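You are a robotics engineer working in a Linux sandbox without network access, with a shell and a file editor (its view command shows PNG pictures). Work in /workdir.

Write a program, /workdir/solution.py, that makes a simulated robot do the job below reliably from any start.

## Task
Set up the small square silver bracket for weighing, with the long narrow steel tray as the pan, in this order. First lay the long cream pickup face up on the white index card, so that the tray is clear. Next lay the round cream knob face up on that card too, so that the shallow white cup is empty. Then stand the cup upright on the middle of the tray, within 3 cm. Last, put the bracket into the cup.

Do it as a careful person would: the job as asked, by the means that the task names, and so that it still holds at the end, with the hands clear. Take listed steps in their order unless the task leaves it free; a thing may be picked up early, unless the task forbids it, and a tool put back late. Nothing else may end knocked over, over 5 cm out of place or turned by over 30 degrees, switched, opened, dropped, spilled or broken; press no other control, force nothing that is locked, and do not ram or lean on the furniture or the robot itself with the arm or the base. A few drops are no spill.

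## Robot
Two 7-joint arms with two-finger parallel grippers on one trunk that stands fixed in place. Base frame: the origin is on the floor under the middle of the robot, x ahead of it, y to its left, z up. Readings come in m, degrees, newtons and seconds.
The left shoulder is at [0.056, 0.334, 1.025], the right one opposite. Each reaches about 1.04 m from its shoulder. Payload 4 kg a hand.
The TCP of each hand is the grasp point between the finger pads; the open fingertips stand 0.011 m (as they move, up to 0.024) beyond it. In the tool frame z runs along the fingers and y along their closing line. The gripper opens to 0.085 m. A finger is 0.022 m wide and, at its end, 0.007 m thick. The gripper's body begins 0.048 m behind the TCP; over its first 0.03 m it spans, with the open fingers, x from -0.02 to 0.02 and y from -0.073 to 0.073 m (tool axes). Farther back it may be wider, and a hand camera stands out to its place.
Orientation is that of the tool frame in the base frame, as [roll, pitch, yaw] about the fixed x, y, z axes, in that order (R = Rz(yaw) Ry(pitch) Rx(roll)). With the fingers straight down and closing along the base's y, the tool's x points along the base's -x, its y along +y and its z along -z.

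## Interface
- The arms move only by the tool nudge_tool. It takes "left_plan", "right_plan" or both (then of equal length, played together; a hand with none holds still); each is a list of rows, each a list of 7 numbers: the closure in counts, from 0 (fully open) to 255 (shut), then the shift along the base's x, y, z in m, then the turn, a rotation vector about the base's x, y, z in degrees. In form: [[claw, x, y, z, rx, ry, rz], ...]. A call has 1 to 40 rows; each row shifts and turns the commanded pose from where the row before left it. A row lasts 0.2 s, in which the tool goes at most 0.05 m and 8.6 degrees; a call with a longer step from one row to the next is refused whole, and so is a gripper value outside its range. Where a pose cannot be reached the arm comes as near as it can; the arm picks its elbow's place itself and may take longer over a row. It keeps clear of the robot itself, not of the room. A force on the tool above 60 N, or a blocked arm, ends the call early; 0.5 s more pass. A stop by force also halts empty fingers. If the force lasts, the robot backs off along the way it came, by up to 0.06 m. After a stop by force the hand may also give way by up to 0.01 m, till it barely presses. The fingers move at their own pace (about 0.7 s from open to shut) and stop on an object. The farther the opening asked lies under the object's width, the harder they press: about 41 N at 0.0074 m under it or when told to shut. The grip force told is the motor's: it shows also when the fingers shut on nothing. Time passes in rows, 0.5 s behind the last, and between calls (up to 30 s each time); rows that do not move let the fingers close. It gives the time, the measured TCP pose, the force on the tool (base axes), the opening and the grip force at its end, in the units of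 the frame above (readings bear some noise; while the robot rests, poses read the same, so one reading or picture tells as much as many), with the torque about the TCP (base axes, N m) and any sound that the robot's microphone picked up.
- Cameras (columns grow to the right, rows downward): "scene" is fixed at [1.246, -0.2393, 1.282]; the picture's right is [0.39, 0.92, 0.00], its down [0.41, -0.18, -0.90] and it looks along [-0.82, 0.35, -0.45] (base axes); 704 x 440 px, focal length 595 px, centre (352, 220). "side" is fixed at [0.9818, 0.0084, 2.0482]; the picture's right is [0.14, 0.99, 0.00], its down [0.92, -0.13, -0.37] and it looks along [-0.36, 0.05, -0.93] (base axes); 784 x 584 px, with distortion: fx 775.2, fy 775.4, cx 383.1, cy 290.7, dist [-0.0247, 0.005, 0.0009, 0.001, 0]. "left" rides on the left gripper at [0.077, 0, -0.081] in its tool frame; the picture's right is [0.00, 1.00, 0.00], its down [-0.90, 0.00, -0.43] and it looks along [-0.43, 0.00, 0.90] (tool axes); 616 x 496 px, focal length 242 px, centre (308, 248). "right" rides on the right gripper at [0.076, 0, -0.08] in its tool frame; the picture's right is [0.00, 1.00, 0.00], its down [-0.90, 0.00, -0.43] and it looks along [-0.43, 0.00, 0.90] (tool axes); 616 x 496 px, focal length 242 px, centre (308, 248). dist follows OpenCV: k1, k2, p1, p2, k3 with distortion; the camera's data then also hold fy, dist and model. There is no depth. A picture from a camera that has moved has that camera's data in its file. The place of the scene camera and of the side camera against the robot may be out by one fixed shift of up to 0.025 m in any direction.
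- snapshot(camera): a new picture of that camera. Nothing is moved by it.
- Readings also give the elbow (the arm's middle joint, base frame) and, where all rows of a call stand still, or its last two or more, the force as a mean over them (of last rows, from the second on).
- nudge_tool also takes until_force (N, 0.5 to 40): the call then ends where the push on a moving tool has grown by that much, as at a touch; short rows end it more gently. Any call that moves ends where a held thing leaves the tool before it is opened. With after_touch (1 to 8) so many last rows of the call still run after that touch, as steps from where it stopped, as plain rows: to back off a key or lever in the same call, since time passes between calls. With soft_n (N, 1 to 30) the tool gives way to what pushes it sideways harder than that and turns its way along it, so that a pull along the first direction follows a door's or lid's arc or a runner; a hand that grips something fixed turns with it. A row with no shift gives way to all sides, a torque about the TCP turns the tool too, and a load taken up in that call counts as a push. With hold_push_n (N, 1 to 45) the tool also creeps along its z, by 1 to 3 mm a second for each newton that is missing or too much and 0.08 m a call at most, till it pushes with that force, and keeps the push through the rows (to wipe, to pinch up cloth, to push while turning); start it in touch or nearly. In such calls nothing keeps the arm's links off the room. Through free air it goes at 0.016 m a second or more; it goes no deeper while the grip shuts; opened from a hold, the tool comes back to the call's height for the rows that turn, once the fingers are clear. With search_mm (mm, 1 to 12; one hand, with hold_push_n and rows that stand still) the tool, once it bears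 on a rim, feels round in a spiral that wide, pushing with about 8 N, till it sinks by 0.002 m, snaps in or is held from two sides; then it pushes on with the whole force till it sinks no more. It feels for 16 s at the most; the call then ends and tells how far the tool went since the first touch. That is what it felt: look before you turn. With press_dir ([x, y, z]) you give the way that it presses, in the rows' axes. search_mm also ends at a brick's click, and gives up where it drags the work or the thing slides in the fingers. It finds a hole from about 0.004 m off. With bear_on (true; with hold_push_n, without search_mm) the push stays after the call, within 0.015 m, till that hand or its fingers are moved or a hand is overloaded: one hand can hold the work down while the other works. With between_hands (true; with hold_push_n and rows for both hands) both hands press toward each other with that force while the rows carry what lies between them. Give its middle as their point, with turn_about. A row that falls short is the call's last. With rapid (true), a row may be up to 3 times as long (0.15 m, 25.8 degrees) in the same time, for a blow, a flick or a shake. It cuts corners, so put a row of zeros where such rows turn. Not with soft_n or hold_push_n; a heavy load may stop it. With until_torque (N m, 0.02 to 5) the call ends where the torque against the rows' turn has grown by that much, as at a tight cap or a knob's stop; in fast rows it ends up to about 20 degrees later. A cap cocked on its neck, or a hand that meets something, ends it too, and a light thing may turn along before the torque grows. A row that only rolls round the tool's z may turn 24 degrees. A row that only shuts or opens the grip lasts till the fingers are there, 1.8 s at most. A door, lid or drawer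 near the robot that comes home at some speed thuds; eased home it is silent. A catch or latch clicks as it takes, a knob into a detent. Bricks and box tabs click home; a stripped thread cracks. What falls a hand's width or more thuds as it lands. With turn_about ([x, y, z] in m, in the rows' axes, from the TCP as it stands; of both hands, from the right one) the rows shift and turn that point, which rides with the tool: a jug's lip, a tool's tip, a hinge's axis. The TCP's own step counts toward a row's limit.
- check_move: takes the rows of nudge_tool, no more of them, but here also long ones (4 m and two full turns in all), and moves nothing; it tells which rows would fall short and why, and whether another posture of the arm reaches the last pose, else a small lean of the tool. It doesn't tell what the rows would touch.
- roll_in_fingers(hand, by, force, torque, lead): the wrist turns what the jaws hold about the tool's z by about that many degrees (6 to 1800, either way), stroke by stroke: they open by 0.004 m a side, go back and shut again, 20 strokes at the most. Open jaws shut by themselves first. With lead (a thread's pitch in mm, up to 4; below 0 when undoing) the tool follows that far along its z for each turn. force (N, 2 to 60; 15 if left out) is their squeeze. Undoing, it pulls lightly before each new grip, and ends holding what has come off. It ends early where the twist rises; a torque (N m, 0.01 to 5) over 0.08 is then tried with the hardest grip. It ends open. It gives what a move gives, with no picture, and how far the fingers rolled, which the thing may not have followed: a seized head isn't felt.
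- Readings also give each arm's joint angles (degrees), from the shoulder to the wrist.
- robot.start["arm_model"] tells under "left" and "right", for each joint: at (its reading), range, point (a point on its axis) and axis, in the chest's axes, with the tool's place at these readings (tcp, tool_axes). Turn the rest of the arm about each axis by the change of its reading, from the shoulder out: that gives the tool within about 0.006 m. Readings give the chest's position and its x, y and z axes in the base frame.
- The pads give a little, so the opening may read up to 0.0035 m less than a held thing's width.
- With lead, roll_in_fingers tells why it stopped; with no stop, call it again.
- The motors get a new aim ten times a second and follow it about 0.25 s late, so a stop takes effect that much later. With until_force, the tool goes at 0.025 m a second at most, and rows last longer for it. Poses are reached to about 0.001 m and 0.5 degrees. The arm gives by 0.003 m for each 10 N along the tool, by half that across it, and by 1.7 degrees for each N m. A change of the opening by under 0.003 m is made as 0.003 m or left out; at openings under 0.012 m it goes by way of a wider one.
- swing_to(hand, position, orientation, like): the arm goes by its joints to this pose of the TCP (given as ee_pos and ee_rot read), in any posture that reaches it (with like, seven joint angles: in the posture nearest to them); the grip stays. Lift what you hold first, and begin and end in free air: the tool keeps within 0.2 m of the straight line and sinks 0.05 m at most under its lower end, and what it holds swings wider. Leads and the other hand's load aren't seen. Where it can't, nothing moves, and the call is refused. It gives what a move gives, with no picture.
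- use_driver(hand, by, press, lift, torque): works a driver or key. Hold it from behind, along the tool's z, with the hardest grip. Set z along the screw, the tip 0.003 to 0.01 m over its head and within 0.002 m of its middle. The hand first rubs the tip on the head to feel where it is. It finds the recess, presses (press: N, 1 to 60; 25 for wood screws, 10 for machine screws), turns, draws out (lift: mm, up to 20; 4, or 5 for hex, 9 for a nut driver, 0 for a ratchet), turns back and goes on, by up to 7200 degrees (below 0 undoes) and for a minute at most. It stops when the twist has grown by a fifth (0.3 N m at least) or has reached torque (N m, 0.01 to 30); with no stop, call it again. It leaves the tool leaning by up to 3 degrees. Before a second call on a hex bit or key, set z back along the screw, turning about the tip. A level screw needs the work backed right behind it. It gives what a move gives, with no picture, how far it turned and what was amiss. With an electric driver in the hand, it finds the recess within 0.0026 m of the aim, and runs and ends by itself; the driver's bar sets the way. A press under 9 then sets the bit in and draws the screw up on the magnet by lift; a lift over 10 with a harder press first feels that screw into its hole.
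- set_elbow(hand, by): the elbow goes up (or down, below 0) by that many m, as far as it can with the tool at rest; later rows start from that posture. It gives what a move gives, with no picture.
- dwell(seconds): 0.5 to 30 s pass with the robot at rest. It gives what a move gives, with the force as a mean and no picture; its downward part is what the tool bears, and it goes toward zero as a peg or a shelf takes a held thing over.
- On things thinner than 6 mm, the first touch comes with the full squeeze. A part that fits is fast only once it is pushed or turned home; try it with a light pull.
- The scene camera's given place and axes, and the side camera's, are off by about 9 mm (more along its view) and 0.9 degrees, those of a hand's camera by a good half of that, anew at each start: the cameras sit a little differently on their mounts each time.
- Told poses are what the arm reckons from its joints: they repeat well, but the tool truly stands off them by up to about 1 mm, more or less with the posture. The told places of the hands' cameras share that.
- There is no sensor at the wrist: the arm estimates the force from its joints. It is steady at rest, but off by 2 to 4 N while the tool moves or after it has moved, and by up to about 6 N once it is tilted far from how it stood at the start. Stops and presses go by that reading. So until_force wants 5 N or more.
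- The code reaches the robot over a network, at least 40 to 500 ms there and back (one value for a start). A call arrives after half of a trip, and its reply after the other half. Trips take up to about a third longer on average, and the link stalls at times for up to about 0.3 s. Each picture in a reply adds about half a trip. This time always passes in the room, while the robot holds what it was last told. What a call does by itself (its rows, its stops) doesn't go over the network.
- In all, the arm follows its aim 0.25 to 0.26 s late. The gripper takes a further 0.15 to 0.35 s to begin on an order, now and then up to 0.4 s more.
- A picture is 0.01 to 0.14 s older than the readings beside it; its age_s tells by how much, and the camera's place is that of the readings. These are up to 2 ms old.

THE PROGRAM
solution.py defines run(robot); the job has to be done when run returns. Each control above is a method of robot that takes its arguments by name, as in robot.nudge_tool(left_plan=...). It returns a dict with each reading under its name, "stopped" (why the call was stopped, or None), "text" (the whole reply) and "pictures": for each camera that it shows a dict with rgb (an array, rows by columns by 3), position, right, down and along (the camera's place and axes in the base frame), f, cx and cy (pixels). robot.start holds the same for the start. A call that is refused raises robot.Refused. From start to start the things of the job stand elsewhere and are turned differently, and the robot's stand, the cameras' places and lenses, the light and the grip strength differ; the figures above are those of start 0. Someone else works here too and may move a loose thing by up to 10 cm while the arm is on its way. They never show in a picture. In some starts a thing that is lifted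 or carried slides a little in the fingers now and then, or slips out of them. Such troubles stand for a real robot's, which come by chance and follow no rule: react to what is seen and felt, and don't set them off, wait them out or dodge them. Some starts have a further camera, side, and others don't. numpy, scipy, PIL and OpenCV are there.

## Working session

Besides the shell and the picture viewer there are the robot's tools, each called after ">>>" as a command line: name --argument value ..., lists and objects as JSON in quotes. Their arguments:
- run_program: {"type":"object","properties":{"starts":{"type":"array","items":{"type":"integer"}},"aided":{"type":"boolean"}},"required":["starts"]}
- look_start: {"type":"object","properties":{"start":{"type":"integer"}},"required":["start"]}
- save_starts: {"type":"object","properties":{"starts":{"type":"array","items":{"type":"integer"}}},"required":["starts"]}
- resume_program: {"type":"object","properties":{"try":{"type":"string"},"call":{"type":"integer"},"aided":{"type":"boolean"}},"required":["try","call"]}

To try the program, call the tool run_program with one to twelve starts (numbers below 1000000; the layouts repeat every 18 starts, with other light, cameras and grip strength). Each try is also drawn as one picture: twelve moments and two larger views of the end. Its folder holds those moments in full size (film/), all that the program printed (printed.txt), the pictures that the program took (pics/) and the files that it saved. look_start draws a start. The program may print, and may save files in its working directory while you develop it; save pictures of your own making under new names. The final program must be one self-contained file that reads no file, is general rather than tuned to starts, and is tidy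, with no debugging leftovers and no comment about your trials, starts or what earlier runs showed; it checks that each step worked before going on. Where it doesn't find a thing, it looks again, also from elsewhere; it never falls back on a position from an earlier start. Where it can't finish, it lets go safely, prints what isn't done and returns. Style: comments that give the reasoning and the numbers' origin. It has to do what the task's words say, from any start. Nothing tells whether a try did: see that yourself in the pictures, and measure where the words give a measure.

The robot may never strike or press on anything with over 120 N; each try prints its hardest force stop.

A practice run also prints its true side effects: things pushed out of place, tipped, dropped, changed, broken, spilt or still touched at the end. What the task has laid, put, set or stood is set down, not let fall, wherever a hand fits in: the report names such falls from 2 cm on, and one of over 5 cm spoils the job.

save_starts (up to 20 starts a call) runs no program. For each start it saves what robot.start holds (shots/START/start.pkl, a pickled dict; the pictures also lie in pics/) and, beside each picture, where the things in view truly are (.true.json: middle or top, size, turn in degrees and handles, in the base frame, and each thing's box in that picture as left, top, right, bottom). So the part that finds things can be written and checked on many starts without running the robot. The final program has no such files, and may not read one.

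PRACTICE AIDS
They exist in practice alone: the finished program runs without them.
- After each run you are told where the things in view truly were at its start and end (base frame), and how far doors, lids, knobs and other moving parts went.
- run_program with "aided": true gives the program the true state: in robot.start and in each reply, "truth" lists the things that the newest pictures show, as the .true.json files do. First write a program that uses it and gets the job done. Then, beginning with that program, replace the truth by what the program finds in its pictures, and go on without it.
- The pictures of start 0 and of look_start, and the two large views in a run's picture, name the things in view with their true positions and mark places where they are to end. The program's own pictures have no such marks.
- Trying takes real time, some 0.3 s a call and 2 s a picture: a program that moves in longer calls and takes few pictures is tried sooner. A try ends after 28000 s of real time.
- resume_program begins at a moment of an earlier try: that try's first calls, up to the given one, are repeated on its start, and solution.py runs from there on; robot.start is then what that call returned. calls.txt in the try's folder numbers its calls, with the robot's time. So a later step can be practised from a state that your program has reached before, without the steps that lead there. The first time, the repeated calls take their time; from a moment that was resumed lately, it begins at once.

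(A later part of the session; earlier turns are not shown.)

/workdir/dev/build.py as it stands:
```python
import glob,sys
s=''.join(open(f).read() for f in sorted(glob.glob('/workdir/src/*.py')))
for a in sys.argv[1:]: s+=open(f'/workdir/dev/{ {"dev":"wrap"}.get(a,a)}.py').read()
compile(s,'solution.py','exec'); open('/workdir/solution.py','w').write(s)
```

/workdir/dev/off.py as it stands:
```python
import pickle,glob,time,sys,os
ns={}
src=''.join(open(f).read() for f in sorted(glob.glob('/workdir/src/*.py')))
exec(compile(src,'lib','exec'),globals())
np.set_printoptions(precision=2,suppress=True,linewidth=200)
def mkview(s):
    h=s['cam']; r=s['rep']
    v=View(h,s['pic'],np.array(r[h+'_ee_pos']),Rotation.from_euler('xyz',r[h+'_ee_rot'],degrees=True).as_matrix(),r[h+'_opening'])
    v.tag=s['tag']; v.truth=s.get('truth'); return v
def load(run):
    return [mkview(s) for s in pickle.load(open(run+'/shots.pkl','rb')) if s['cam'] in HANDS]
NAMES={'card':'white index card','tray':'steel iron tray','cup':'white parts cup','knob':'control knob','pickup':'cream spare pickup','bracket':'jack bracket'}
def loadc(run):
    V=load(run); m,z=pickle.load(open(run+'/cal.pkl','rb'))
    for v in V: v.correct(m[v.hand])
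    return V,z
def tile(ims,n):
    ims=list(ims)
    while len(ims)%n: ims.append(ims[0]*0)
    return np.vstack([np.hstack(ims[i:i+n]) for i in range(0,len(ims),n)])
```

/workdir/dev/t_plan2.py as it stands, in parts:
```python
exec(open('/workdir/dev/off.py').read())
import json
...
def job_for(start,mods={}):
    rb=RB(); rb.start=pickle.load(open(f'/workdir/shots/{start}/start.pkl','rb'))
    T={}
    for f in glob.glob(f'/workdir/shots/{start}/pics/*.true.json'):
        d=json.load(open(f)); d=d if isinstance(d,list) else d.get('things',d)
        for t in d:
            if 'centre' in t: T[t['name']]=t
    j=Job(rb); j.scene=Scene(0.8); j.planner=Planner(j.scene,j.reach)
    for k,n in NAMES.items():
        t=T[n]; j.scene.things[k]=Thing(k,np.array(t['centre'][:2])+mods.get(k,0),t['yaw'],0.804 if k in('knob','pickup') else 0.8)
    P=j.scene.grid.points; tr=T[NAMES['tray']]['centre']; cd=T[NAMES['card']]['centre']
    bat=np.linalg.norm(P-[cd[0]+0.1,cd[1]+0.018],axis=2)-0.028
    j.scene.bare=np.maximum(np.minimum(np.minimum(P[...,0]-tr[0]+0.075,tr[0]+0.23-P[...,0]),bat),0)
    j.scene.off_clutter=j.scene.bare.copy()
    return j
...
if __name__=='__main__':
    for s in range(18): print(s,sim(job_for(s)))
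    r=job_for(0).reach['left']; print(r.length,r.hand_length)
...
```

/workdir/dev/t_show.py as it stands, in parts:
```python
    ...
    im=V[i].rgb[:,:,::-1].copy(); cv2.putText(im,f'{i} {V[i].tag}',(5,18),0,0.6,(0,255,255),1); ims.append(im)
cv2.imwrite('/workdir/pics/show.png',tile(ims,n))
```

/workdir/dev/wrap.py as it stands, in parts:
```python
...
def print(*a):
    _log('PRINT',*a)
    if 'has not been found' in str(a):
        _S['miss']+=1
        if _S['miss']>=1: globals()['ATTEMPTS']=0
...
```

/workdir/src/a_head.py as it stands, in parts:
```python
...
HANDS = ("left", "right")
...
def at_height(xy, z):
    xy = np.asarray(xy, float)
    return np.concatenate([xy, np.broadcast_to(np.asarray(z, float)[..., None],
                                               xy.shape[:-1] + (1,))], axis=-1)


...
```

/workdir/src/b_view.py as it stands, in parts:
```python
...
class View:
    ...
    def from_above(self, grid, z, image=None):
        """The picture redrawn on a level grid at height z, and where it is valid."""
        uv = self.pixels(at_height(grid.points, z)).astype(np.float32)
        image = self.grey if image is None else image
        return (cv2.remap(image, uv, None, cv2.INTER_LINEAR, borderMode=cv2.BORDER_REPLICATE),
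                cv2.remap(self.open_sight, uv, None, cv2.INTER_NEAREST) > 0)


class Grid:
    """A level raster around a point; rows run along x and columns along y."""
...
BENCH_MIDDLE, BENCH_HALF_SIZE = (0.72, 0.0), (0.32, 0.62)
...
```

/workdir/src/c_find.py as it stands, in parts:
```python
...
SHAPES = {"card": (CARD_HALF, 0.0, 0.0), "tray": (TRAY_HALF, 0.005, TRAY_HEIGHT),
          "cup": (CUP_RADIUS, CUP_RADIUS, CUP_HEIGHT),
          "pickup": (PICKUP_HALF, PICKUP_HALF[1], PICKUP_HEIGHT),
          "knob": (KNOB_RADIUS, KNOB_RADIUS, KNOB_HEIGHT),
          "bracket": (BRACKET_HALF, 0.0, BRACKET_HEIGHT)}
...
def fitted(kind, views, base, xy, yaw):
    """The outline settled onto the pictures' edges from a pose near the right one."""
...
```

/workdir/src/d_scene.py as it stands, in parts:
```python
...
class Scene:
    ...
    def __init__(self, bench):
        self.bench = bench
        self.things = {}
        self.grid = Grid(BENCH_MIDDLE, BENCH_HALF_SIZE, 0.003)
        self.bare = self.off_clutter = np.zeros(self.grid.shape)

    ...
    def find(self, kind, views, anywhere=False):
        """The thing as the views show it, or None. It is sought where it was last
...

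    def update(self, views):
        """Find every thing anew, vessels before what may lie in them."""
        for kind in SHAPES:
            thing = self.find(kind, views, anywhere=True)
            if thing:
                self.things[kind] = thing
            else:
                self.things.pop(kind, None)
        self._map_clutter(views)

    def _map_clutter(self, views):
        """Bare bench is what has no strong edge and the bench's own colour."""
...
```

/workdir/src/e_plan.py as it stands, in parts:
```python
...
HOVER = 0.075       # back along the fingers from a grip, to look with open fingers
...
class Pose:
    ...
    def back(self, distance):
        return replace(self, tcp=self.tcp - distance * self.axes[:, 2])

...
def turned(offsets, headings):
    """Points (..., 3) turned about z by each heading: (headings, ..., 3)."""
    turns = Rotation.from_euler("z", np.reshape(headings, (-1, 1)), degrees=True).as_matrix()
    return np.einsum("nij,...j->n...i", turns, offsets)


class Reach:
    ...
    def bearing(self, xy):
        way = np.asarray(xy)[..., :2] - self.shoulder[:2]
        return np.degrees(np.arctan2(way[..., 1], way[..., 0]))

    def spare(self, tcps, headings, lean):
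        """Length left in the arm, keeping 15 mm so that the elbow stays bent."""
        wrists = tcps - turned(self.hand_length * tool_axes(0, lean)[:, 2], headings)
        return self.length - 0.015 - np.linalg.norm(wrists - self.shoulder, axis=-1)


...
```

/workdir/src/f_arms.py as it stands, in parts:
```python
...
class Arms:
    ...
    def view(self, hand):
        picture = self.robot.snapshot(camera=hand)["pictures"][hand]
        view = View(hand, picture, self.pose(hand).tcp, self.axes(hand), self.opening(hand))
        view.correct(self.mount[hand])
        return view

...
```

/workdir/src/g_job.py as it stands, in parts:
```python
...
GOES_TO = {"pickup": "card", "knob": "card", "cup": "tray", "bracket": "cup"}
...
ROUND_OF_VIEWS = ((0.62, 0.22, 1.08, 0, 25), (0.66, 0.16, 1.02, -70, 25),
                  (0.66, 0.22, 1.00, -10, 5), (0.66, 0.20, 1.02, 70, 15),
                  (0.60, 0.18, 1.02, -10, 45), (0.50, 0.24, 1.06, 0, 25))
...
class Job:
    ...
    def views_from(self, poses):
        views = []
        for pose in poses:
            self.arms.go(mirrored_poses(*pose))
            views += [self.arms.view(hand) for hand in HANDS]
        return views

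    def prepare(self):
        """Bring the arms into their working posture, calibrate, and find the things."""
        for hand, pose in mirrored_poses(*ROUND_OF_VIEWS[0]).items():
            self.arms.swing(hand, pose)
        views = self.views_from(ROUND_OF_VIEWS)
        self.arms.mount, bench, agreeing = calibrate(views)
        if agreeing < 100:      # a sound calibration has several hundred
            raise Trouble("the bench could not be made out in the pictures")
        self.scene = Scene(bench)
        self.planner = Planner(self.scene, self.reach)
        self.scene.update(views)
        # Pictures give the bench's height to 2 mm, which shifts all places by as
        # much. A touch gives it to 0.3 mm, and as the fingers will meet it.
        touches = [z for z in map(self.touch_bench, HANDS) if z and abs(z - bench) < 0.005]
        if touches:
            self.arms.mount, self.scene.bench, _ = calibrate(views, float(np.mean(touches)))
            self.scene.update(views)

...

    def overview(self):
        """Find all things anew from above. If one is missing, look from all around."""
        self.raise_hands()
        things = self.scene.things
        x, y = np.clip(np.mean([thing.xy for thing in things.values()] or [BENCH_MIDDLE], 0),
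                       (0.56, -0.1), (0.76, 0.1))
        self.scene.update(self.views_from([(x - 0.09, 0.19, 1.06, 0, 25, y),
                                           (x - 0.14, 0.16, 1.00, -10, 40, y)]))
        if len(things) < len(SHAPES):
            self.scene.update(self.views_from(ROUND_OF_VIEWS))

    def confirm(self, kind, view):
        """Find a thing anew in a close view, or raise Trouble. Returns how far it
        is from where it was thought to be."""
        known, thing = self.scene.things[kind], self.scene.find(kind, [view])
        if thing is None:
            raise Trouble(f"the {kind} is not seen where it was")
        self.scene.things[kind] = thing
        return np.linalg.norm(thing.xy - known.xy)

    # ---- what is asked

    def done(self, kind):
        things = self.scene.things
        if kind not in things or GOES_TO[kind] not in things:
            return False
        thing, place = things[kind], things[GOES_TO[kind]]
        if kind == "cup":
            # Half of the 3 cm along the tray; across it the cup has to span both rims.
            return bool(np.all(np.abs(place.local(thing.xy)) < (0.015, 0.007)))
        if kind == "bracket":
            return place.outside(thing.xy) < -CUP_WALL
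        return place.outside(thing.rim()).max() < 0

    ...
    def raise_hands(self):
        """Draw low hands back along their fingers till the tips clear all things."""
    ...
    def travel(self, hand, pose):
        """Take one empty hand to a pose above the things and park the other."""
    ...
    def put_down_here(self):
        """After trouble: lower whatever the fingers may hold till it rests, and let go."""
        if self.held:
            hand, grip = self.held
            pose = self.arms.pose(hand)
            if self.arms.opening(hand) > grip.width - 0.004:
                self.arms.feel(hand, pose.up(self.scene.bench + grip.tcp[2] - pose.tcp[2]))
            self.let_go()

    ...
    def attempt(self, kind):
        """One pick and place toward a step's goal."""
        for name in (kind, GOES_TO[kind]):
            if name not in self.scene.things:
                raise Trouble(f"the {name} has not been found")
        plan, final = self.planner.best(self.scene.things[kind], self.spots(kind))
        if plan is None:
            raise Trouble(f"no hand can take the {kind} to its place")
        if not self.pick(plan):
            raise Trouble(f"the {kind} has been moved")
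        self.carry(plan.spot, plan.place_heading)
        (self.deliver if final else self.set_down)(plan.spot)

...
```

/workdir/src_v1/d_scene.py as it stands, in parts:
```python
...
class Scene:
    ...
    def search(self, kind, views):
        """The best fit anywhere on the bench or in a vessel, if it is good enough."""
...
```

```bash
cd /workdir && python3 - <<'E'
s=open('dev/t_plan2.py').read()
s=s.replace("    j=Job(rb);","""    c=T[NAMES['card']]['centre']
    T.setdefault(NAMES['tray'],dict(centre=[c[0],c[1]+0.27],yaw=-90))
    for k in('cup','knob'): T.setdefault(NAMES[k],dict(centre=[c[0]+0.02,c[1]+0.52],yaw=-90))
    j=Job(rb);""").replace('for s in range(18)','for s in range(8,18)')
open('dev/t_plan2.py','w').write(s)
E
python3 dev/t_plan2.py
```

```text
8 pi r l20 t5 y90 c4.0 | kn l l25 t3 y0 c2.5 | cu l l10 t11 y0 c0.3 | br l l30 t1 y0 c2.4
9 pi r l5 t9 y0 c2.6 | kn l l30 t3 y0 c3.2 | cu l l5 t11 y0 c0.1 | br r l15 t1 y90 c1.0
10 pi r l15 t4 y0 c1.3 | kn l l15 t3 y0 c1.6 | cu l l0 t11 y0 c0.0 | br l l20 t1 y0 c1.4
11 pi r l0 t4 y0 c0.8 | kn l l20 t3 y0 c2.3 | cu l l0 t11 y0 c0.0 | br r l20 t1 y0 c1.2
12 pi r l15 t4 y0 c1.8 | kn r l15 t3 y0 c1.2 | cu l l0 t11 y0 c0.0 | br r l0 t1 y0 c0.2
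13 pi r l10 t9 y0 c2.7 | kn l l5 t3 y0 c0.8 | cu l l0 t11 y0 c0.0 | br l l15 t1 y0 c0.9
14 pi r l15 t4 y0 c1.8 | kn l l20 t3 y0 c2.3 | cu l l5 t11 y0 c0.1 | br r l20 t1 y90 c1.4
15 pi r l20 t5 y90 c4.1 | kn l l15 t3 y0 c1.3 | cu l l0 t11 y0 c0.0 | br l l10 t1 y90 c0.7
16 pi r l0 t9 y0 c2.4 | kn l l5 t3 y0 c0.7 | cu l l0 t11 y0 c0.0 | br l l0 t1 y0 c0.2
17 pi l l20 t5 y90 c4.8 | kn l l25 t3 y0 c2.2 | cu l l0 t11 y0 c0.0 | br l l5 t1 y0 c2.3
0.7353482220240386 0.30950161550466904
8 ['tray', 'pickup'] pi r l35 t5 y90 c6.4 | kn l l25 t3 y0 c2.5 | cu l l25 t11 y0 c1.6 | br l l30 t1 y0 c13.4 3s
8 ['card'] pi r l20 t5 y90 c4.9 | kn> l l25 t3 y0 c2.0 6s | kn r l25 t3 y0 c3.8 | cu l l10 t11 y0 c0.3 | br l l30 t1 y0 c2.4
8 ['cup', 'knob'] pi r l20 t5 y90 c4.0 | kn l l25 t3 y0 c2.5 | cu l l20 t11 y0 c1.4 | br l l30 t1 y0 c2.4
8 ['bracket'] pi r l20 t5 y90 c4.0 | kn l l25 t3 y0 c2.5 | cu l l10 t11 y0 c0.3 | br l l40 t1 y-20 c9.3 3s
17 ['tray', 'pickup'] pi l l20 t5 y90 c4.8 | kn l l25 t3 y0 c2.2 | cu l l15 t11 y0 c0.6 | br l l20 t1 y0 c3.2
17 ['card'] pi l l35 t5 y90 c7.6 | kn> l l15 t3 y0 c1.0 4s | kn r l20 t3 y0 c3.1 | cu l l0 t11 y0 c0.0 | br l l5 t1 y0 c2.3
17 ['cup', 'knob'] pi l l20 t5 y90 c4.8 | kn l l25 t3 y0 c2.2 | cu l l15 t11 y0 c0.6 | br l l5 t1 y0 c2.3
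17 ['bracket'] pi l l20 t5 y90 c4.8 | kn l l25 t3 y0 c2.2 | cu l l0 t11 y0 c0.0 | br l l20 t1 y0 c1.2
```

```bash
cd /workdir && python3 dev/build.py dev && cat > dev/summ.py <<'E'
import sys,re,glob
for pat in sys.argv[1:]:
  for d in sorted(glob.glob(f'/workdir/runs/{pat}*'),key=lambda s:(s.split('start')[0],int(s.split('start')[1]))):
    L=open(d+'/log.txt').read().split('\n'); print('==',d.split('/')[-1],end=' ')
    print(' '.join(f"T{(float(m[1])-.8)*1000:.1f}/v{(float(m[2])-.8)*1000:.1f}" for m in (re.search(r'TOUCH \w+ ([\d.]+) visual ([\d.]+)',l) for l in L) if m), '|', ' '.join(f"{m[1][:2]}{m[2]}t{m[3]}" .replace(' ','') if 0 else f"{m[1][:2]}:{','.join(str(round(float(x))) for x in m[2].split())}t{m[3]}" for m in (re.search(r'INHAND (\w+) \[(.*)\] tilt (\d+)',l) for l in L) if m))
    for l in L:
        if re.search('PRINT|STOP|TRUE MOVE|TEXT|Error|Traceback|None',l): print('   ',re.sub(r'; the commanded.*?\[\(',' [',l)[:170])
E
```

```text
(no output)
```

>>> run_program --starts '[8,18,15,2,3,4]' --aided true

```text
start 8: the program ran to its end; ended at 302 s after 140 calls; force stops 0; side effects: none; picture: runs/012_start8/film.png
truly, at the start (base frame, m): cream spare pickup middle [0.755, 0.0, 0.811], turned -90.0 degrees; white index card middle [0.755, -0.19, 0.8], turned -90.0 degrees; control knob middle [0.775, 0.33, 0.81], turned -90.0 degrees; white parts cup middle [0.775, 0.33, 0.815], turned -90.0 degrees; steel iron tray top [0.755, 0.08, 0.804], turned -90.0 degrees; jack bracket middle [0.858, 0.135, 0.802], turned -42.0 degrees
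truly, at the end (base frame, m): cream spare pickup middle [0.768, -0.198, 0.808], turned -90.0 degrees; white index card middle [0.755, -0.19, 0.8], turned -90.0 degrees; control knob middle [0.738, -0.156, 0.806], turned -126.0 degrees; white parts cup middle [0.754, 0.077, 0.827], turned -126.0 degrees; steel iron tray top [0.755, 0.08, 0.804], turned -90.0 degrees; jack bracket middle [0.752, 0.078, 0.818], turned -19.0 degrees; steel iron tray middle [0.755, 0.08, 0.806], turned -90.0 degrees; nine volt battery middle [0.855, -0.172, 0.808], turned -90.0 degrees
truly, parts that move: third tuning peg turns from 0 (shut) to 360 (open) degrees: 0 at the start, 0 to 0 on the way, 0 at the end; first tuning peg turns from 0 (shut) to 360 (open) degrees: 0 at the start, 0 to 0 on the way, 0 at the end; second tuning peg turns from 0 (shut) to 360 (open) degrees: 0 at the start, 0 to 0 on the way, 0 at the end; first string post turns from 0 (shut) to 360 (open) degrees: 0 at the start, 0 to 0 on the way, 0 at the end; second string post turns from 0 (shut) to 360 (open) degrees: 0 at the start, 0 to 0 on the way, 0 at the end; third string post turns from 0 (shut) to 360 (open) degrees: 0 at the start, 0 to 0 on the way, 0 at the end; fourth string post turns from 0 (shut) to 360 (open) degrees: -0 at the start, -0 to -0 on the way, -0 at the end; fifth string post turns from 0 (shut) to 360 (open) degrees: -0 at the start, -0 to -0 on the way, -0 at the end

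start 18: the program ran to its end; ended at 270 s after 136 calls; force stops 0; side effects: none; picture: runs/012_start18/film.png
truly, at the start (base frame, m): cream spare pickup middle [0.662, 0.049, 0.811], turned -67.0 degrees; white index card middle [0.655, -0.19, 0.8], turned -90.0 degrees; control knob middle [0.675, 0.33, 0.81], turned -90.0 degrees; white parts cup middle [0.675, 0.33, 0.815], turned -90.0 degrees; steel iron tray top [0.655, 0.08, 0.804], turned -90.0 degrees; jack bracket middle [0.732, 0.106, 0.802], turned -177.0 degrees; steel iron tray middle [0.655, 0.08, 0.806], turned -90.0 degrees
truly, at the end (base frame, m): cream spare pickup middle [0.642, -0.182, 0.808], turned -90.0 degrees; white index card middle [0.655, -0.19, 0.8], turned -90.0 degrees; control knob middle [0.673, -0.154, 0.806], turned -98.0 degrees; white parts cup middle [0.655, 0.076, 0.827], turned -115.0 degrees; steel iron tray top [0.655, 0.08, 0.804], turned -90.0 degrees; jack bracket middle [0.656, 0.075, 0.818], turned 157.0 degrees; steel iron tray middle [0.655, 0.08, 0.806], turned -90.0 degrees; nine volt battery middle [0.755, -0.172, 0.808], turned -90.0 degrees
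truly, parts that move: third tuning peg turns from 0 (shut) to 360 (open) degrees: 0 at the start, 0 to 0 on the way, 0 at the end; second tuning peg turns from 0 (shut) to 360 (open) degrees: 0 at the start, 0 to 0 on the way, 0 at the end; third string post turns from 0 (shut) to 360 (open) degrees: 0 at the start, 0 to 0 on the way, 0 at the end; second string post turns from 0 (shut) to 360 (open) degrees: 0 at the start, 0 to 0 on the way, 0 at the end; first tuning peg turns from 0 (shut) to 360 (open) degrees: 0 at the start, 0 to 0 on the way, 0 at the end; ink pad lid turns from 0 (shut) to 115 (open) degrees: -0 at the start, -0 to -0 on the way, -0 at the end

start 15: the program ran to its end; ended at 308 s after 137 calls; force stops 0; side effects: none; picture: runs/012_start15/film.png
truly, at the start (base frame, m): cream spare pickup middle [0.668, 0.128, 0.811], turned -90.0 degrees; white index card middle [0.655, -0.19, 0.8], turned -90.0 degrees; control knob middle [0.675, 0.33, 0.81], turned -90.0 degrees; white parts cup middle [0.675, 0.33, 0.815], turned -90.0 degrees; steel iron tray top [0.655, 0.08, 0.804], turned -90.0 degrees; jack bracket middle [0.745, 0.102, 0.802], turned 60.0 degrees; steel iron tray middle [0.655, 0.08, 0.806], turned -90.0 degrees; nine volt battery middle [0.755, -0.172, 0.808], turned -90.0 degrees
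truly, at the end (base frame, m): cream spare pickup middle [0.669, -0.198, 0.808], turned -88.0 degrees; white index card middle [0.655, -0.19, 0.8], turned -90.0 degrees; control knob middle [0.636, -0.164, 0.806], turned -116.0 degrees; white parts cup middle [0.655, 0.079, 0.827], turned -113.0 degrees; steel iron tray top [0.655, 0.08, 0.804], turned -90.0 degrees; jack bracket middle [0.655, 0.081, 0.818], turned 67.0 degrees; steel iron tray middle [0.655, 0.08, 0.806], turned -90.0 degrees; nine volt battery middle [0.755, -0.172, 0.808], turned -90.0 degrees
truly, parts that move: third tuning peg turns from 0 (shut) to 360 (open) degrees: 0 at the start, 0 to 0 on the way, 0 at the end; third string post turns from 0 (shut) to 360 (open) degrees: 0 at the start, 0 to 0 on the way, 0 at the end; second tuning peg turns from 0 (shut) to 360 (open) degrees: 0 at the start, 0 to 0 on the way, 0 at the end; second string post turns from 0 (shut) to 360 (open) degrees: 0 at the start, 0 to 0 on the way, 0 at the end; first tuning peg turns from 0 (shut) to 360 (open) degrees: 0 at the start, 0 to 0 on the way, 0 at the end; first string post turns from 0 (shut) to 360 (open) degrees: 0 at the start, 0 to 0 on the way, 0 at the end; fifth string post turns from 0 (shut) to 360 (open) degrees: -0 at the start, -0 to -0 on the way, -0 at the end; sixth string post turns from 0 (shut) to 360 (open) degrees: -0 at the start, -0 to -0 on the way, -0 at the end

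start 2: the program ran to its end; ended at 241 s after 114 calls; force stops 0; side effects: none; picture: runs/012_start2/film.png
truly, at the start (base frame, m): cream spare pickup middle [0.655, -0.1, 0.811], turned -90.0 degrees; white index card middle [0.655, -0.29, 0.8], turned -90.0 degrees; control knob middle [0.675, 0.23, 0.81], turned -90.0 degrees; white parts cup middle [0.675, 0.23, 0.815], turned -90.0 degrees; steel iron tray top [0.655, -0.02, 0.804], turned -90.0 degrees; jack bracket middle [0.76, -0.197, 0.802], turned -7.0 degrees; nine volt battery middle [0.755, -0.272, 0.808], turned -90.0 degrees; steel iron tray middle [0.655, -0.02, 0.806], turned -90.0 degrees
truly, at the end (base frame, m): cream spare pickup middle [0.669, -0.281, 0.808], turned -90.0 degrees; white index card middle [0.655, -0.29, 0.8], turned -90.0 degrees; control knob middle [0.638, -0.302, 0.806], turned -130.0 degrees; white parts cup middle [0.654, -0.022, 0.827], turned -111.0 degrees; steel iron tray top [0.655, -0.02, 0.804], turned -90.0 degrees; jack bracket middle [0.655, -0.02, 0.818], turned 27.0 degrees; nine volt battery middle [0.755, -0.272, 0.808], turned -90.0 degrees; steel iron tray middle [0.655, -0.02, 0.806], turned -90.0 degrees
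truly, parts that move: third tuning peg turns from 0 (shut) to 360 (open) degrees: 0 at the start, 0 to 0 on the way, 0 at the end; second tuning peg turns from 0 (shut) to 360 (open) degrees: 0 at the start, 0 to 0 on the way, 0 at the end; first tuning peg turns from 0 (shut) to 360 (open) degrees: 0 at the start, 0 to 0 on the way, 0 at the end; third string post turns from 0 (shut) to 360 (open) degrees: 0 at the start, 0 to 0 on the way, 0 at the end; second string post turns from 0 (shut) to 360 (open) degrees: 0 at the start, 0 to 0 on the way, 0 at the end; first string post turns from 0 (shut) to 360 (open) degrees: 0 at the start, 0 to 0 on the way, 0 at the end; ink pad lid turns from 0 (shut) to 115 (open) degrees: -0 at the start, -0 to -0 on the way, -0 at the end

start 3: the program ran to its end; ended at 304 s after 155 calls; force stops 0; side effects: none; picture: runs/012_start3/film.png
truly, at the start (base frame, m): cream spare pickup middle [0.558, 0.066, 0.811], turned -108.0 degrees; white index card middle [0.555, -0.24, 0.8], turned -90.0 degrees; control knob middle [0.575, 0.28, 0.81], turned -90.0 degrees; white parts cup middle [0.575, 0.28, 0.815], turned -90.0 degrees; steel iron tray top [0.555, 0.03, 0.804], turned -90.0 degrees; jack bracket middle [0.676, -0.15, 0.802], turned 79.0 degrees; steel iron tray middle [0.555, 0.03, 0.806], turned -90.0 degrees; nine volt battery middle [0.655, -0.222, 0.808], turned -90.0 degrees
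truly, at the end (base frame, m): cream spare pickup middle [0.568, -0.232, 0.808], turned -90.0 degrees; white index card middle [0.555, -0.24, 0.8], turned -90.0 degrees; control knob middle [0.537, -0.205, 0.806], turned -75.0 degrees; white parts cup middle [0.554, 0.027, 0.827], turned -113.0 degrees; steel iron tray top [0.555, 0.03, 0.804], turned -90.0 degrees; jack bracket middle [0.553, 0.025, 0.818], turned 36.0 degrees; nine volt battery middle [0.655, -0.222, 0.808], turned -90.0 degrees; steel iron tray middle [0.555, 0.03, 0.806], turned -90.0 degrees; third tuning peg middle [0.848, 0.317, 0.833], turned to 0.0 degrees (shut 0.0, open 360.0); second tuning peg middle [0.849, 0.351, 0.833], turned to 0.0 degrees (shut 0.0, open 360.0); rubber stamp middle [0.8, -0.46, 0.839], turned -90.0 degrees; first tuning peg middle [0.849, 0.385, 0.833], turned to 0.0 degrees (shut 0.0, open 360.0)
truly, parts that move: third tuning peg turns from 0 (shut) to 360 (open) degrees: 0 at the start, 0 to 0 on the way, 0 at the end; second tuning peg turns from 0 (shut) to 360 (open) degrees: 0 at the start, 0 to 0 on the way, 0 at the end; first tuning peg turns from 0 (shut) to 360 (open) degrees: 0 at the start, 0 to 0 on the way, 0 at the end; third string post turns from 0 (shut) to 360 (open) degrees: 0 at the start, 0 to 0 on the way, 0 at the end; second string post turns from 0 (shut) to 360 (open) degrees: 0 at the start, 0 to 0 on the way, 0 at the end; first string post turns from 0 (shut) to 360 (open) degrees: 0 at the start, 0 to 0 on the way, 0 at the end; sixth string post turns from 0 (shut) to 360 (open) degrees: -0 at the start, -0 to -0 on the way, -0 at the end; fifth string post turns from 0 (shut) to 360 (open) degrees: -0 at the start, -0 to -0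 on the way, -0 at the end

start 4: the program ran to its end; ended at 263 s after 137 calls; force stops 0; side effects: none; picture: runs/012_start4/film.png
truly, at the start (base frame, m): cream spare pickup middle [0.605, 0.067, 0.811], turned 117.0 degrees; white index card middle [0.605, -0.19, 0.8], turned -90.0 degrees; control knob middle [0.625, 0.33, 0.81], turned -90.0 degrees; white parts cup middle [0.625, 0.33, 0.815], turned -90.0 degrees; steel iron tray top [0.605, 0.08, 0.804], turned -90.0 degrees; jack bracket middle [0.65, -0.29, 0.802], turned -114.0 degrees; steel iron tray middle [0.605, 0.08, 0.806], turned -90.0 degrees; nine volt battery middle [0.705, -0.172, 0.808], turned -90.0 degrees
truly, at the end (base frame, m): cream spare pickup middle [0.62, -0.182, 0.808], turned 90.0 degrees; white index card middle [0.605, -0.19, 0.8], turned -90.0 degrees; control knob middle [0.585, -0.154, 0.806], turned -102.0 degrees; white parts cup middle [0.603, 0.077, 0.827], turned -115.0 degrees; steel iron tray top [0.605, 0.08, 0.804], turned -90.0 degrees; jack bracket middle [0.605, 0.076, 0.818], turned -143.0 degrees; steel iron tray middle [0.605, 0.08, 0.806], turned -90.0 degrees; nine volt battery middle [0.705, -0.172, 0.808], turned -90.0 degrees
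truly, parts that move: third tuning peg turns from 0 (shut) to 360 (open) degrees: 0 at the start, 0 to 0 on the way, 0 at the end; second tuning peg turns from 0 (shut) to 360 (open) degrees: 0 at the start, 0 to 0 on the way, 0 at the end; first tuning peg turns from 0 (shut) to 360 (open) degrees: 0 at the start, 0 to 0 on the way, 0 at the end; third string post turns from 0 (shut) to 360 (open) degrees: 0 at the start, 0 to 0 on the way, 0 at the end; second string post turns from 0 (shut) to 360 (open) degrees: 0 at the start, 0 to 0 on the way, 0 at the end; ink pad lid turns from 0 (shut) to 115 (open) degrees: -0 at the start, -0 to -0 on the way, -0 at the end
```

```bash
cd /workdir; python3 dev/summ.py 012
```

```text
== 012_start2 T0.2/v-1.4 T0.4/v-1.4 | pi:-3,0,-1t0 kn:0,-1,0t0 cu:1,-2,-11t5 br:0,0,0t1
    [211.3 c96]    find#31/4 bracket None
    [240.3 c114] PRINT All four steps are done.
== 012_start3 T0.7/v0.2 T0.5/v0.2 | pi:1,-1,-1t0 kn:1,0,-3t7 cu:1,-2,-10t5 br:-1,0,-1t1
    [ 90.8 c38]    STOP: stopped in row 5 (right hand): the held thing left the tool [[0.5548, 0.0596, 0.8542], [-0.5, 0.9, 0.9])]
    [ 90.8 c38] PRINT lay the pickup face up on the card: stopped in row 5 (right hand): the held thing left the tool; the commanded pose is now the measured one
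    [234.6 c113]    find#37/4 bracket None
    [262.0 c131]    find#49/12 bracket None
    [262.0 c131] PRINT put the bracket into the cup: the bracket has not been found
    [277.4 c137]    find#53/4 bracket None
    [303.8 c155]    find#65/12 bracket None
    [303.8 c155] PRINT Not done: put the bracket into the cup
== 012_start4 T0.7/v-0.2 T0.5/v-0.2 | pi:0,0,0t0 kn:-1,0,-1t0 cu:0,-2,-6t4 br:0,1,-1t0
    [201.7 c95]    find#31/4 bracket None
    [227.3 c113]    find#43/12 bracket None
    [227.3 c113] PRINT put the bracket into the cup: the bracket has not been found
    [237.5 c119]    find#47/4 bracket None
    [263.3 c137]    find#59/12 bracket None
    [263.3 c137] PRINT Not done: put the bracket into the cup
== 012_start8 T-0.2/v-1.2 T-0.2/v-1.2 | pi:-2,1,0t0 kn:1,0,1t1 cu:0,-3,-6t3 br:0,0,-1t0
    [224.3 c98]    find#31/4 bracket None
    [253.7 c116]    find#43/12 bracket None
    [253.7 c116] PRINT put the bracket into the cup: the bracket has not been found
    [272.2 c122]    find#47/4 bracket None
    [301.5 c140]    find#59/12 bracket None
    [301.5 c140] PRINT Not done: put the bracket into the cup
== 012_start15 T0.1/v-0.9 T0.5/v-0.9 | pi:0,0,1t0 kn:0,0,-1t1 cu:0,-2,-6t4 br:0,0,0t1
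    [227.4 c95]    find#31/4 bracket None
    [261.0 c113]    find#43/12 bracket None
    [261.0 c113] PRINT put the bracket into the cup: the bracket has not been found
    [274.1 c119]    find#47/4 bracket None
    [306.9 c137]    find#59/12 bracket None
    [306.9 c137] PRINT Not done: put the bracket into the cup
== 012_start18 T0.1/v0.6 T1.1/v0.6 | pi:0,0,0t0 kn:-1,1,-1t0 cu:0,-2,-8t5 br:0,1,0t1
    [200.8 c94]    find#31/4 bracket None
    [226.2 c112]    find#43/12 bracket None
    [226.2 c112] PRINT put the bracket into the cup: the bracket has not been found
    [243.9 c118]    find#47/4 bracket None
    [269.7 c136]    find#59/12 bracket None
    [269.7 c136] PRINT Not done: put the bracket into the cup
```

```bash
cd /workdir && cat > dev/t_b.py <<'E'
exec(open('/workdir/dev/off.py').read())
rows=[]
for run in sorted(glob.glob('runs/012_*'))+['runs/010_start17']:
    V,z=loadc(run)
    first=[i for i,v in enumerate(V) if v.tag=='laid bracket'][-1]
    T=V[first].truth[NAMES['bracket']]; xy=np.array(T['centre'][:2]); base=z+0.016
    ims=[]
    for v in V[first-1:first+10]:
        g=Grid(xy,0.042,0.0005); im,ok=v.from_above(g,base+0.0035,v.rgb)
        t=fitted('bracket',[v],base,xy,T['yaw'])
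        im=im[::-1,::-1,::-1].copy(); d=v.eye-at_height(xy,base); cv2.putText(im,f'{t.score:.2f} {math.degrees(math.acos(d[2]/np.linalg.norm(d))):.0f}',(5,18),0,0.6,(0,0,255),1); ims.append(im)
    rows+=ims
cv2.imwrite('/workdir/pics/show.png',tile(rows,11))
E
python3 dev/t_b.py; grep -h "find#.*/1  bracket" runs/012*/log.txt | grep b0.81 | cut -c1-120
```

```text
[221.0 c89]    find#27/1  bracket [0.6544 0.0817] 66 b0.8163 sc0.89 seen1.00 | err [-0.6  0.7] dz0.3 yaw-1 tilt0
[195.8 c88]    find#27/1  bracket [0.6573 0.0747] 157 b0.8166 sc0.85 seen1.00 | err [ 1.3 -0.3] dz0.6 yaw-0 tilt0
[206.2 c90]    find#27/1  bracket [ 0.6546 -0.019 ] 207 b0.8163 sc0.78 seen1.00 | err [-0.4  1. ] dz0.3 yaw0 tilt0
[228.3 c107]    find#33/1  bracket [0.5527 0.0244] 36 b0.8166 sc0.93 seen1.00 | err [-0.3 -0.6] dz0.6 yaw0 tilt0
[197.1 c89]    find#27/1  bracket [0.6057 0.0756] 38 b0.8166 sc0.78 seen1.00 | err [ 0.7 -0.4] dz0.6 yaw1 tilt0
[217.7 c92]    find#27/1  bracket [0.751  0.0772] 162 b0.8158 sc0.77 seen1.00 | err [-1.  -0.8] dz-0.2 yaw1 tilt0
```

View /workdir/pics/show.png

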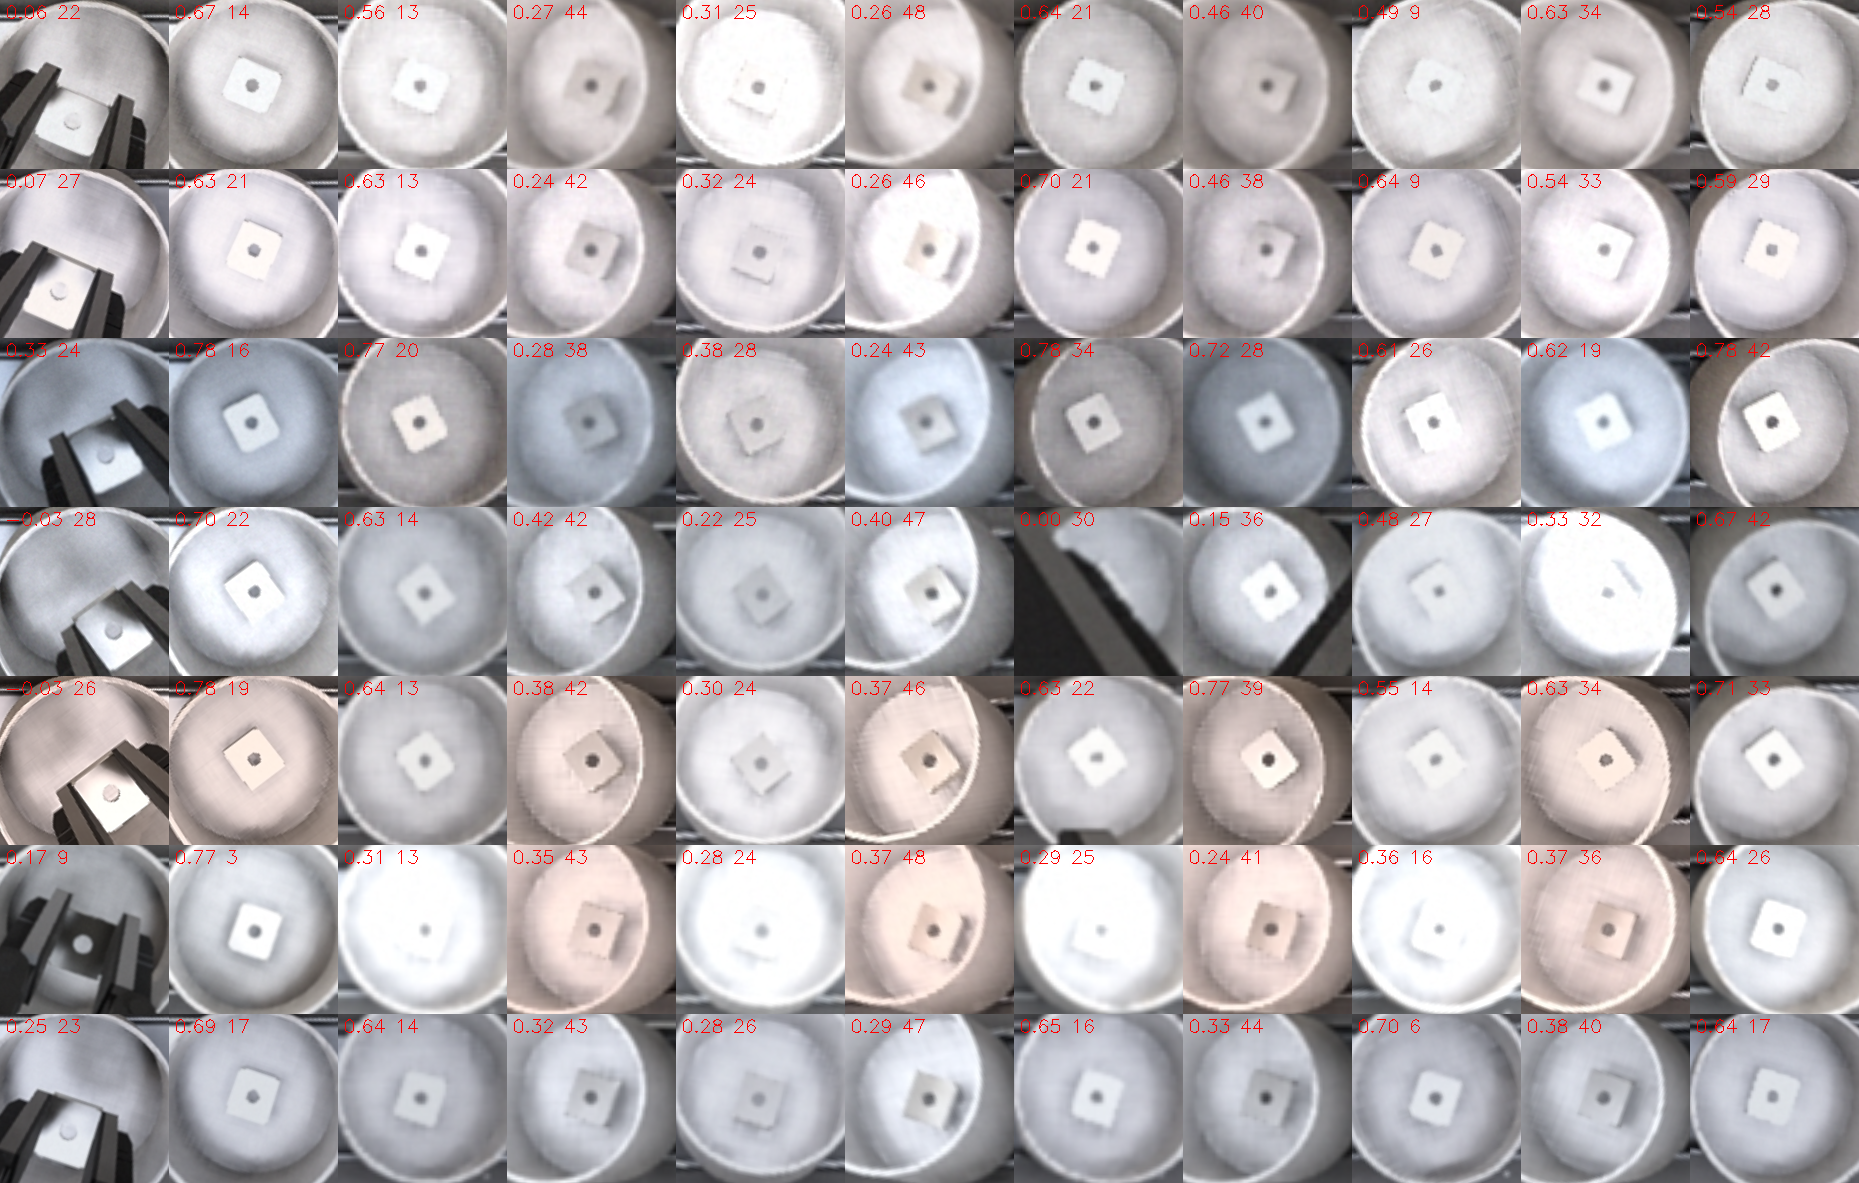

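```bash
cd /workdir && python3 - <<'E'
def sub(path, old, new, n=1):
    s=open(path).read(); assert s.count(old)>=1,(path,old); open(path,'w').write(s.replace(old,new,n))
sub('src/d_scene.py','''        self.things = {}
''','''        self.things = {}
        self.missing = set(SHAPES)      # those that the last search did not find
''')
sub('src/d_scene.py','''    def update(self, views):
        """Find every thing anew, vessels before what may lie in them."""
        for kind in SHAPES:
            thing = self.find(kind, views, anywhere=True)
            if thing:
                self.things[kind] = thing
            else:
                self.things.pop(kind, None)
        self._map_clutter(views)

    def _map_clutter(self, views):''','''    def search(self, kinds, views):
        """Find these things anew, vessels before what may lie in them."""
        for kind in [kind for kind in SHAPES if kind in kinds]:
            thing = self.find(kind, views, anywhere=True)
            if thing:
                self.things[kind] = thing
                self.missing.discard(kind)
            else:
                self.missing.add(kind)

    def survey(self, views):
        self.search(SHAPES, views)
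        self._map_clutter(views)

    def _map_clutter(self, views):''')
s=open('src/g_job.py').read()
s=s.replace('self.scene.update(views)','self.scene.survey(views)')
a=s.index('    def overview'); b=s.index('    def confirm')
s=s[:a]+'''    def overview(self):
        """Find all things anew from above. For what is missing, look closely where
        it was last, and then from all around."""
        scene = self.scene
        self.raise_hands()
        x, y = np.clip(np.mean([thing.xy for thing in scene.things.values()] or [BENCH_MIDDLE], 0),
                       (0.56, -0.1), (0.76, 0.1))
        scene.survey(self.views_from([(x - 0.09, 0.19, 1.06, 0, 25, y),
                                      (x - 0.14, 0.16, 1.00, -10, 40, y)]))
        for kind, thing in list(scene.things.items()):
            for hand, pose in self.close_views(thing.xy):
                if kind in scene.missing:
                    self.travel(hand, pose)
                    scene.search([kind], [self.arms.view(hand)])
        self.raise_hands()
        if scene.missing:
            scene.search(scene.missing, self.views_from(ROUND_OF_VIEWS))

    def close_views(self, xy):
        """Poses that show a place from 20 cm off. Glare differs with the lean."""
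        hand = min(HANDS, key=lambda hand: np.linalg.norm(xy - self.reach[hand].shoulder[:2]))
        poses = [Pose(at_height(xy, self.scene.bench + 0.04), float(self.reach[hand].bearing(xy)),
                      lean).back(HOVER) for lean in (20, 5, 40)]
        return [(hand, pose) for pose in poses
                if self.reach[hand].spare(pose.tcp, pose.heading, pose.lean) > 0]

'''+s[b:]
s=s.replace("if kind not in things or GOES_TO[kind] not in things:","if {kind, GOES_TO[kind]} & self.scene.missing:")
s=s.replace("if name not in self.scene.things:","if name in self.scene.missing:")
s=s.replace('''        if self.held:
            hand, grip = self.held
            pose = self.arms.pose(hand)
''','''        if self.held:
            hand, grip = self.held
            pose, things = self.arms.pose(hand), self.scene.things
            things[grip.kind] = replace(
                things[grip.kind], xy=(pose.tcp - turned(grip.tcp, pose.heading)[0])[:2])
''')
open('src/g_job.py','w').write(s)
E
python3 dev/build.py dev; rm -rf runs/00[1-57-9]*/pics runs/01[01]*/pics
```

```text
(no output)
```

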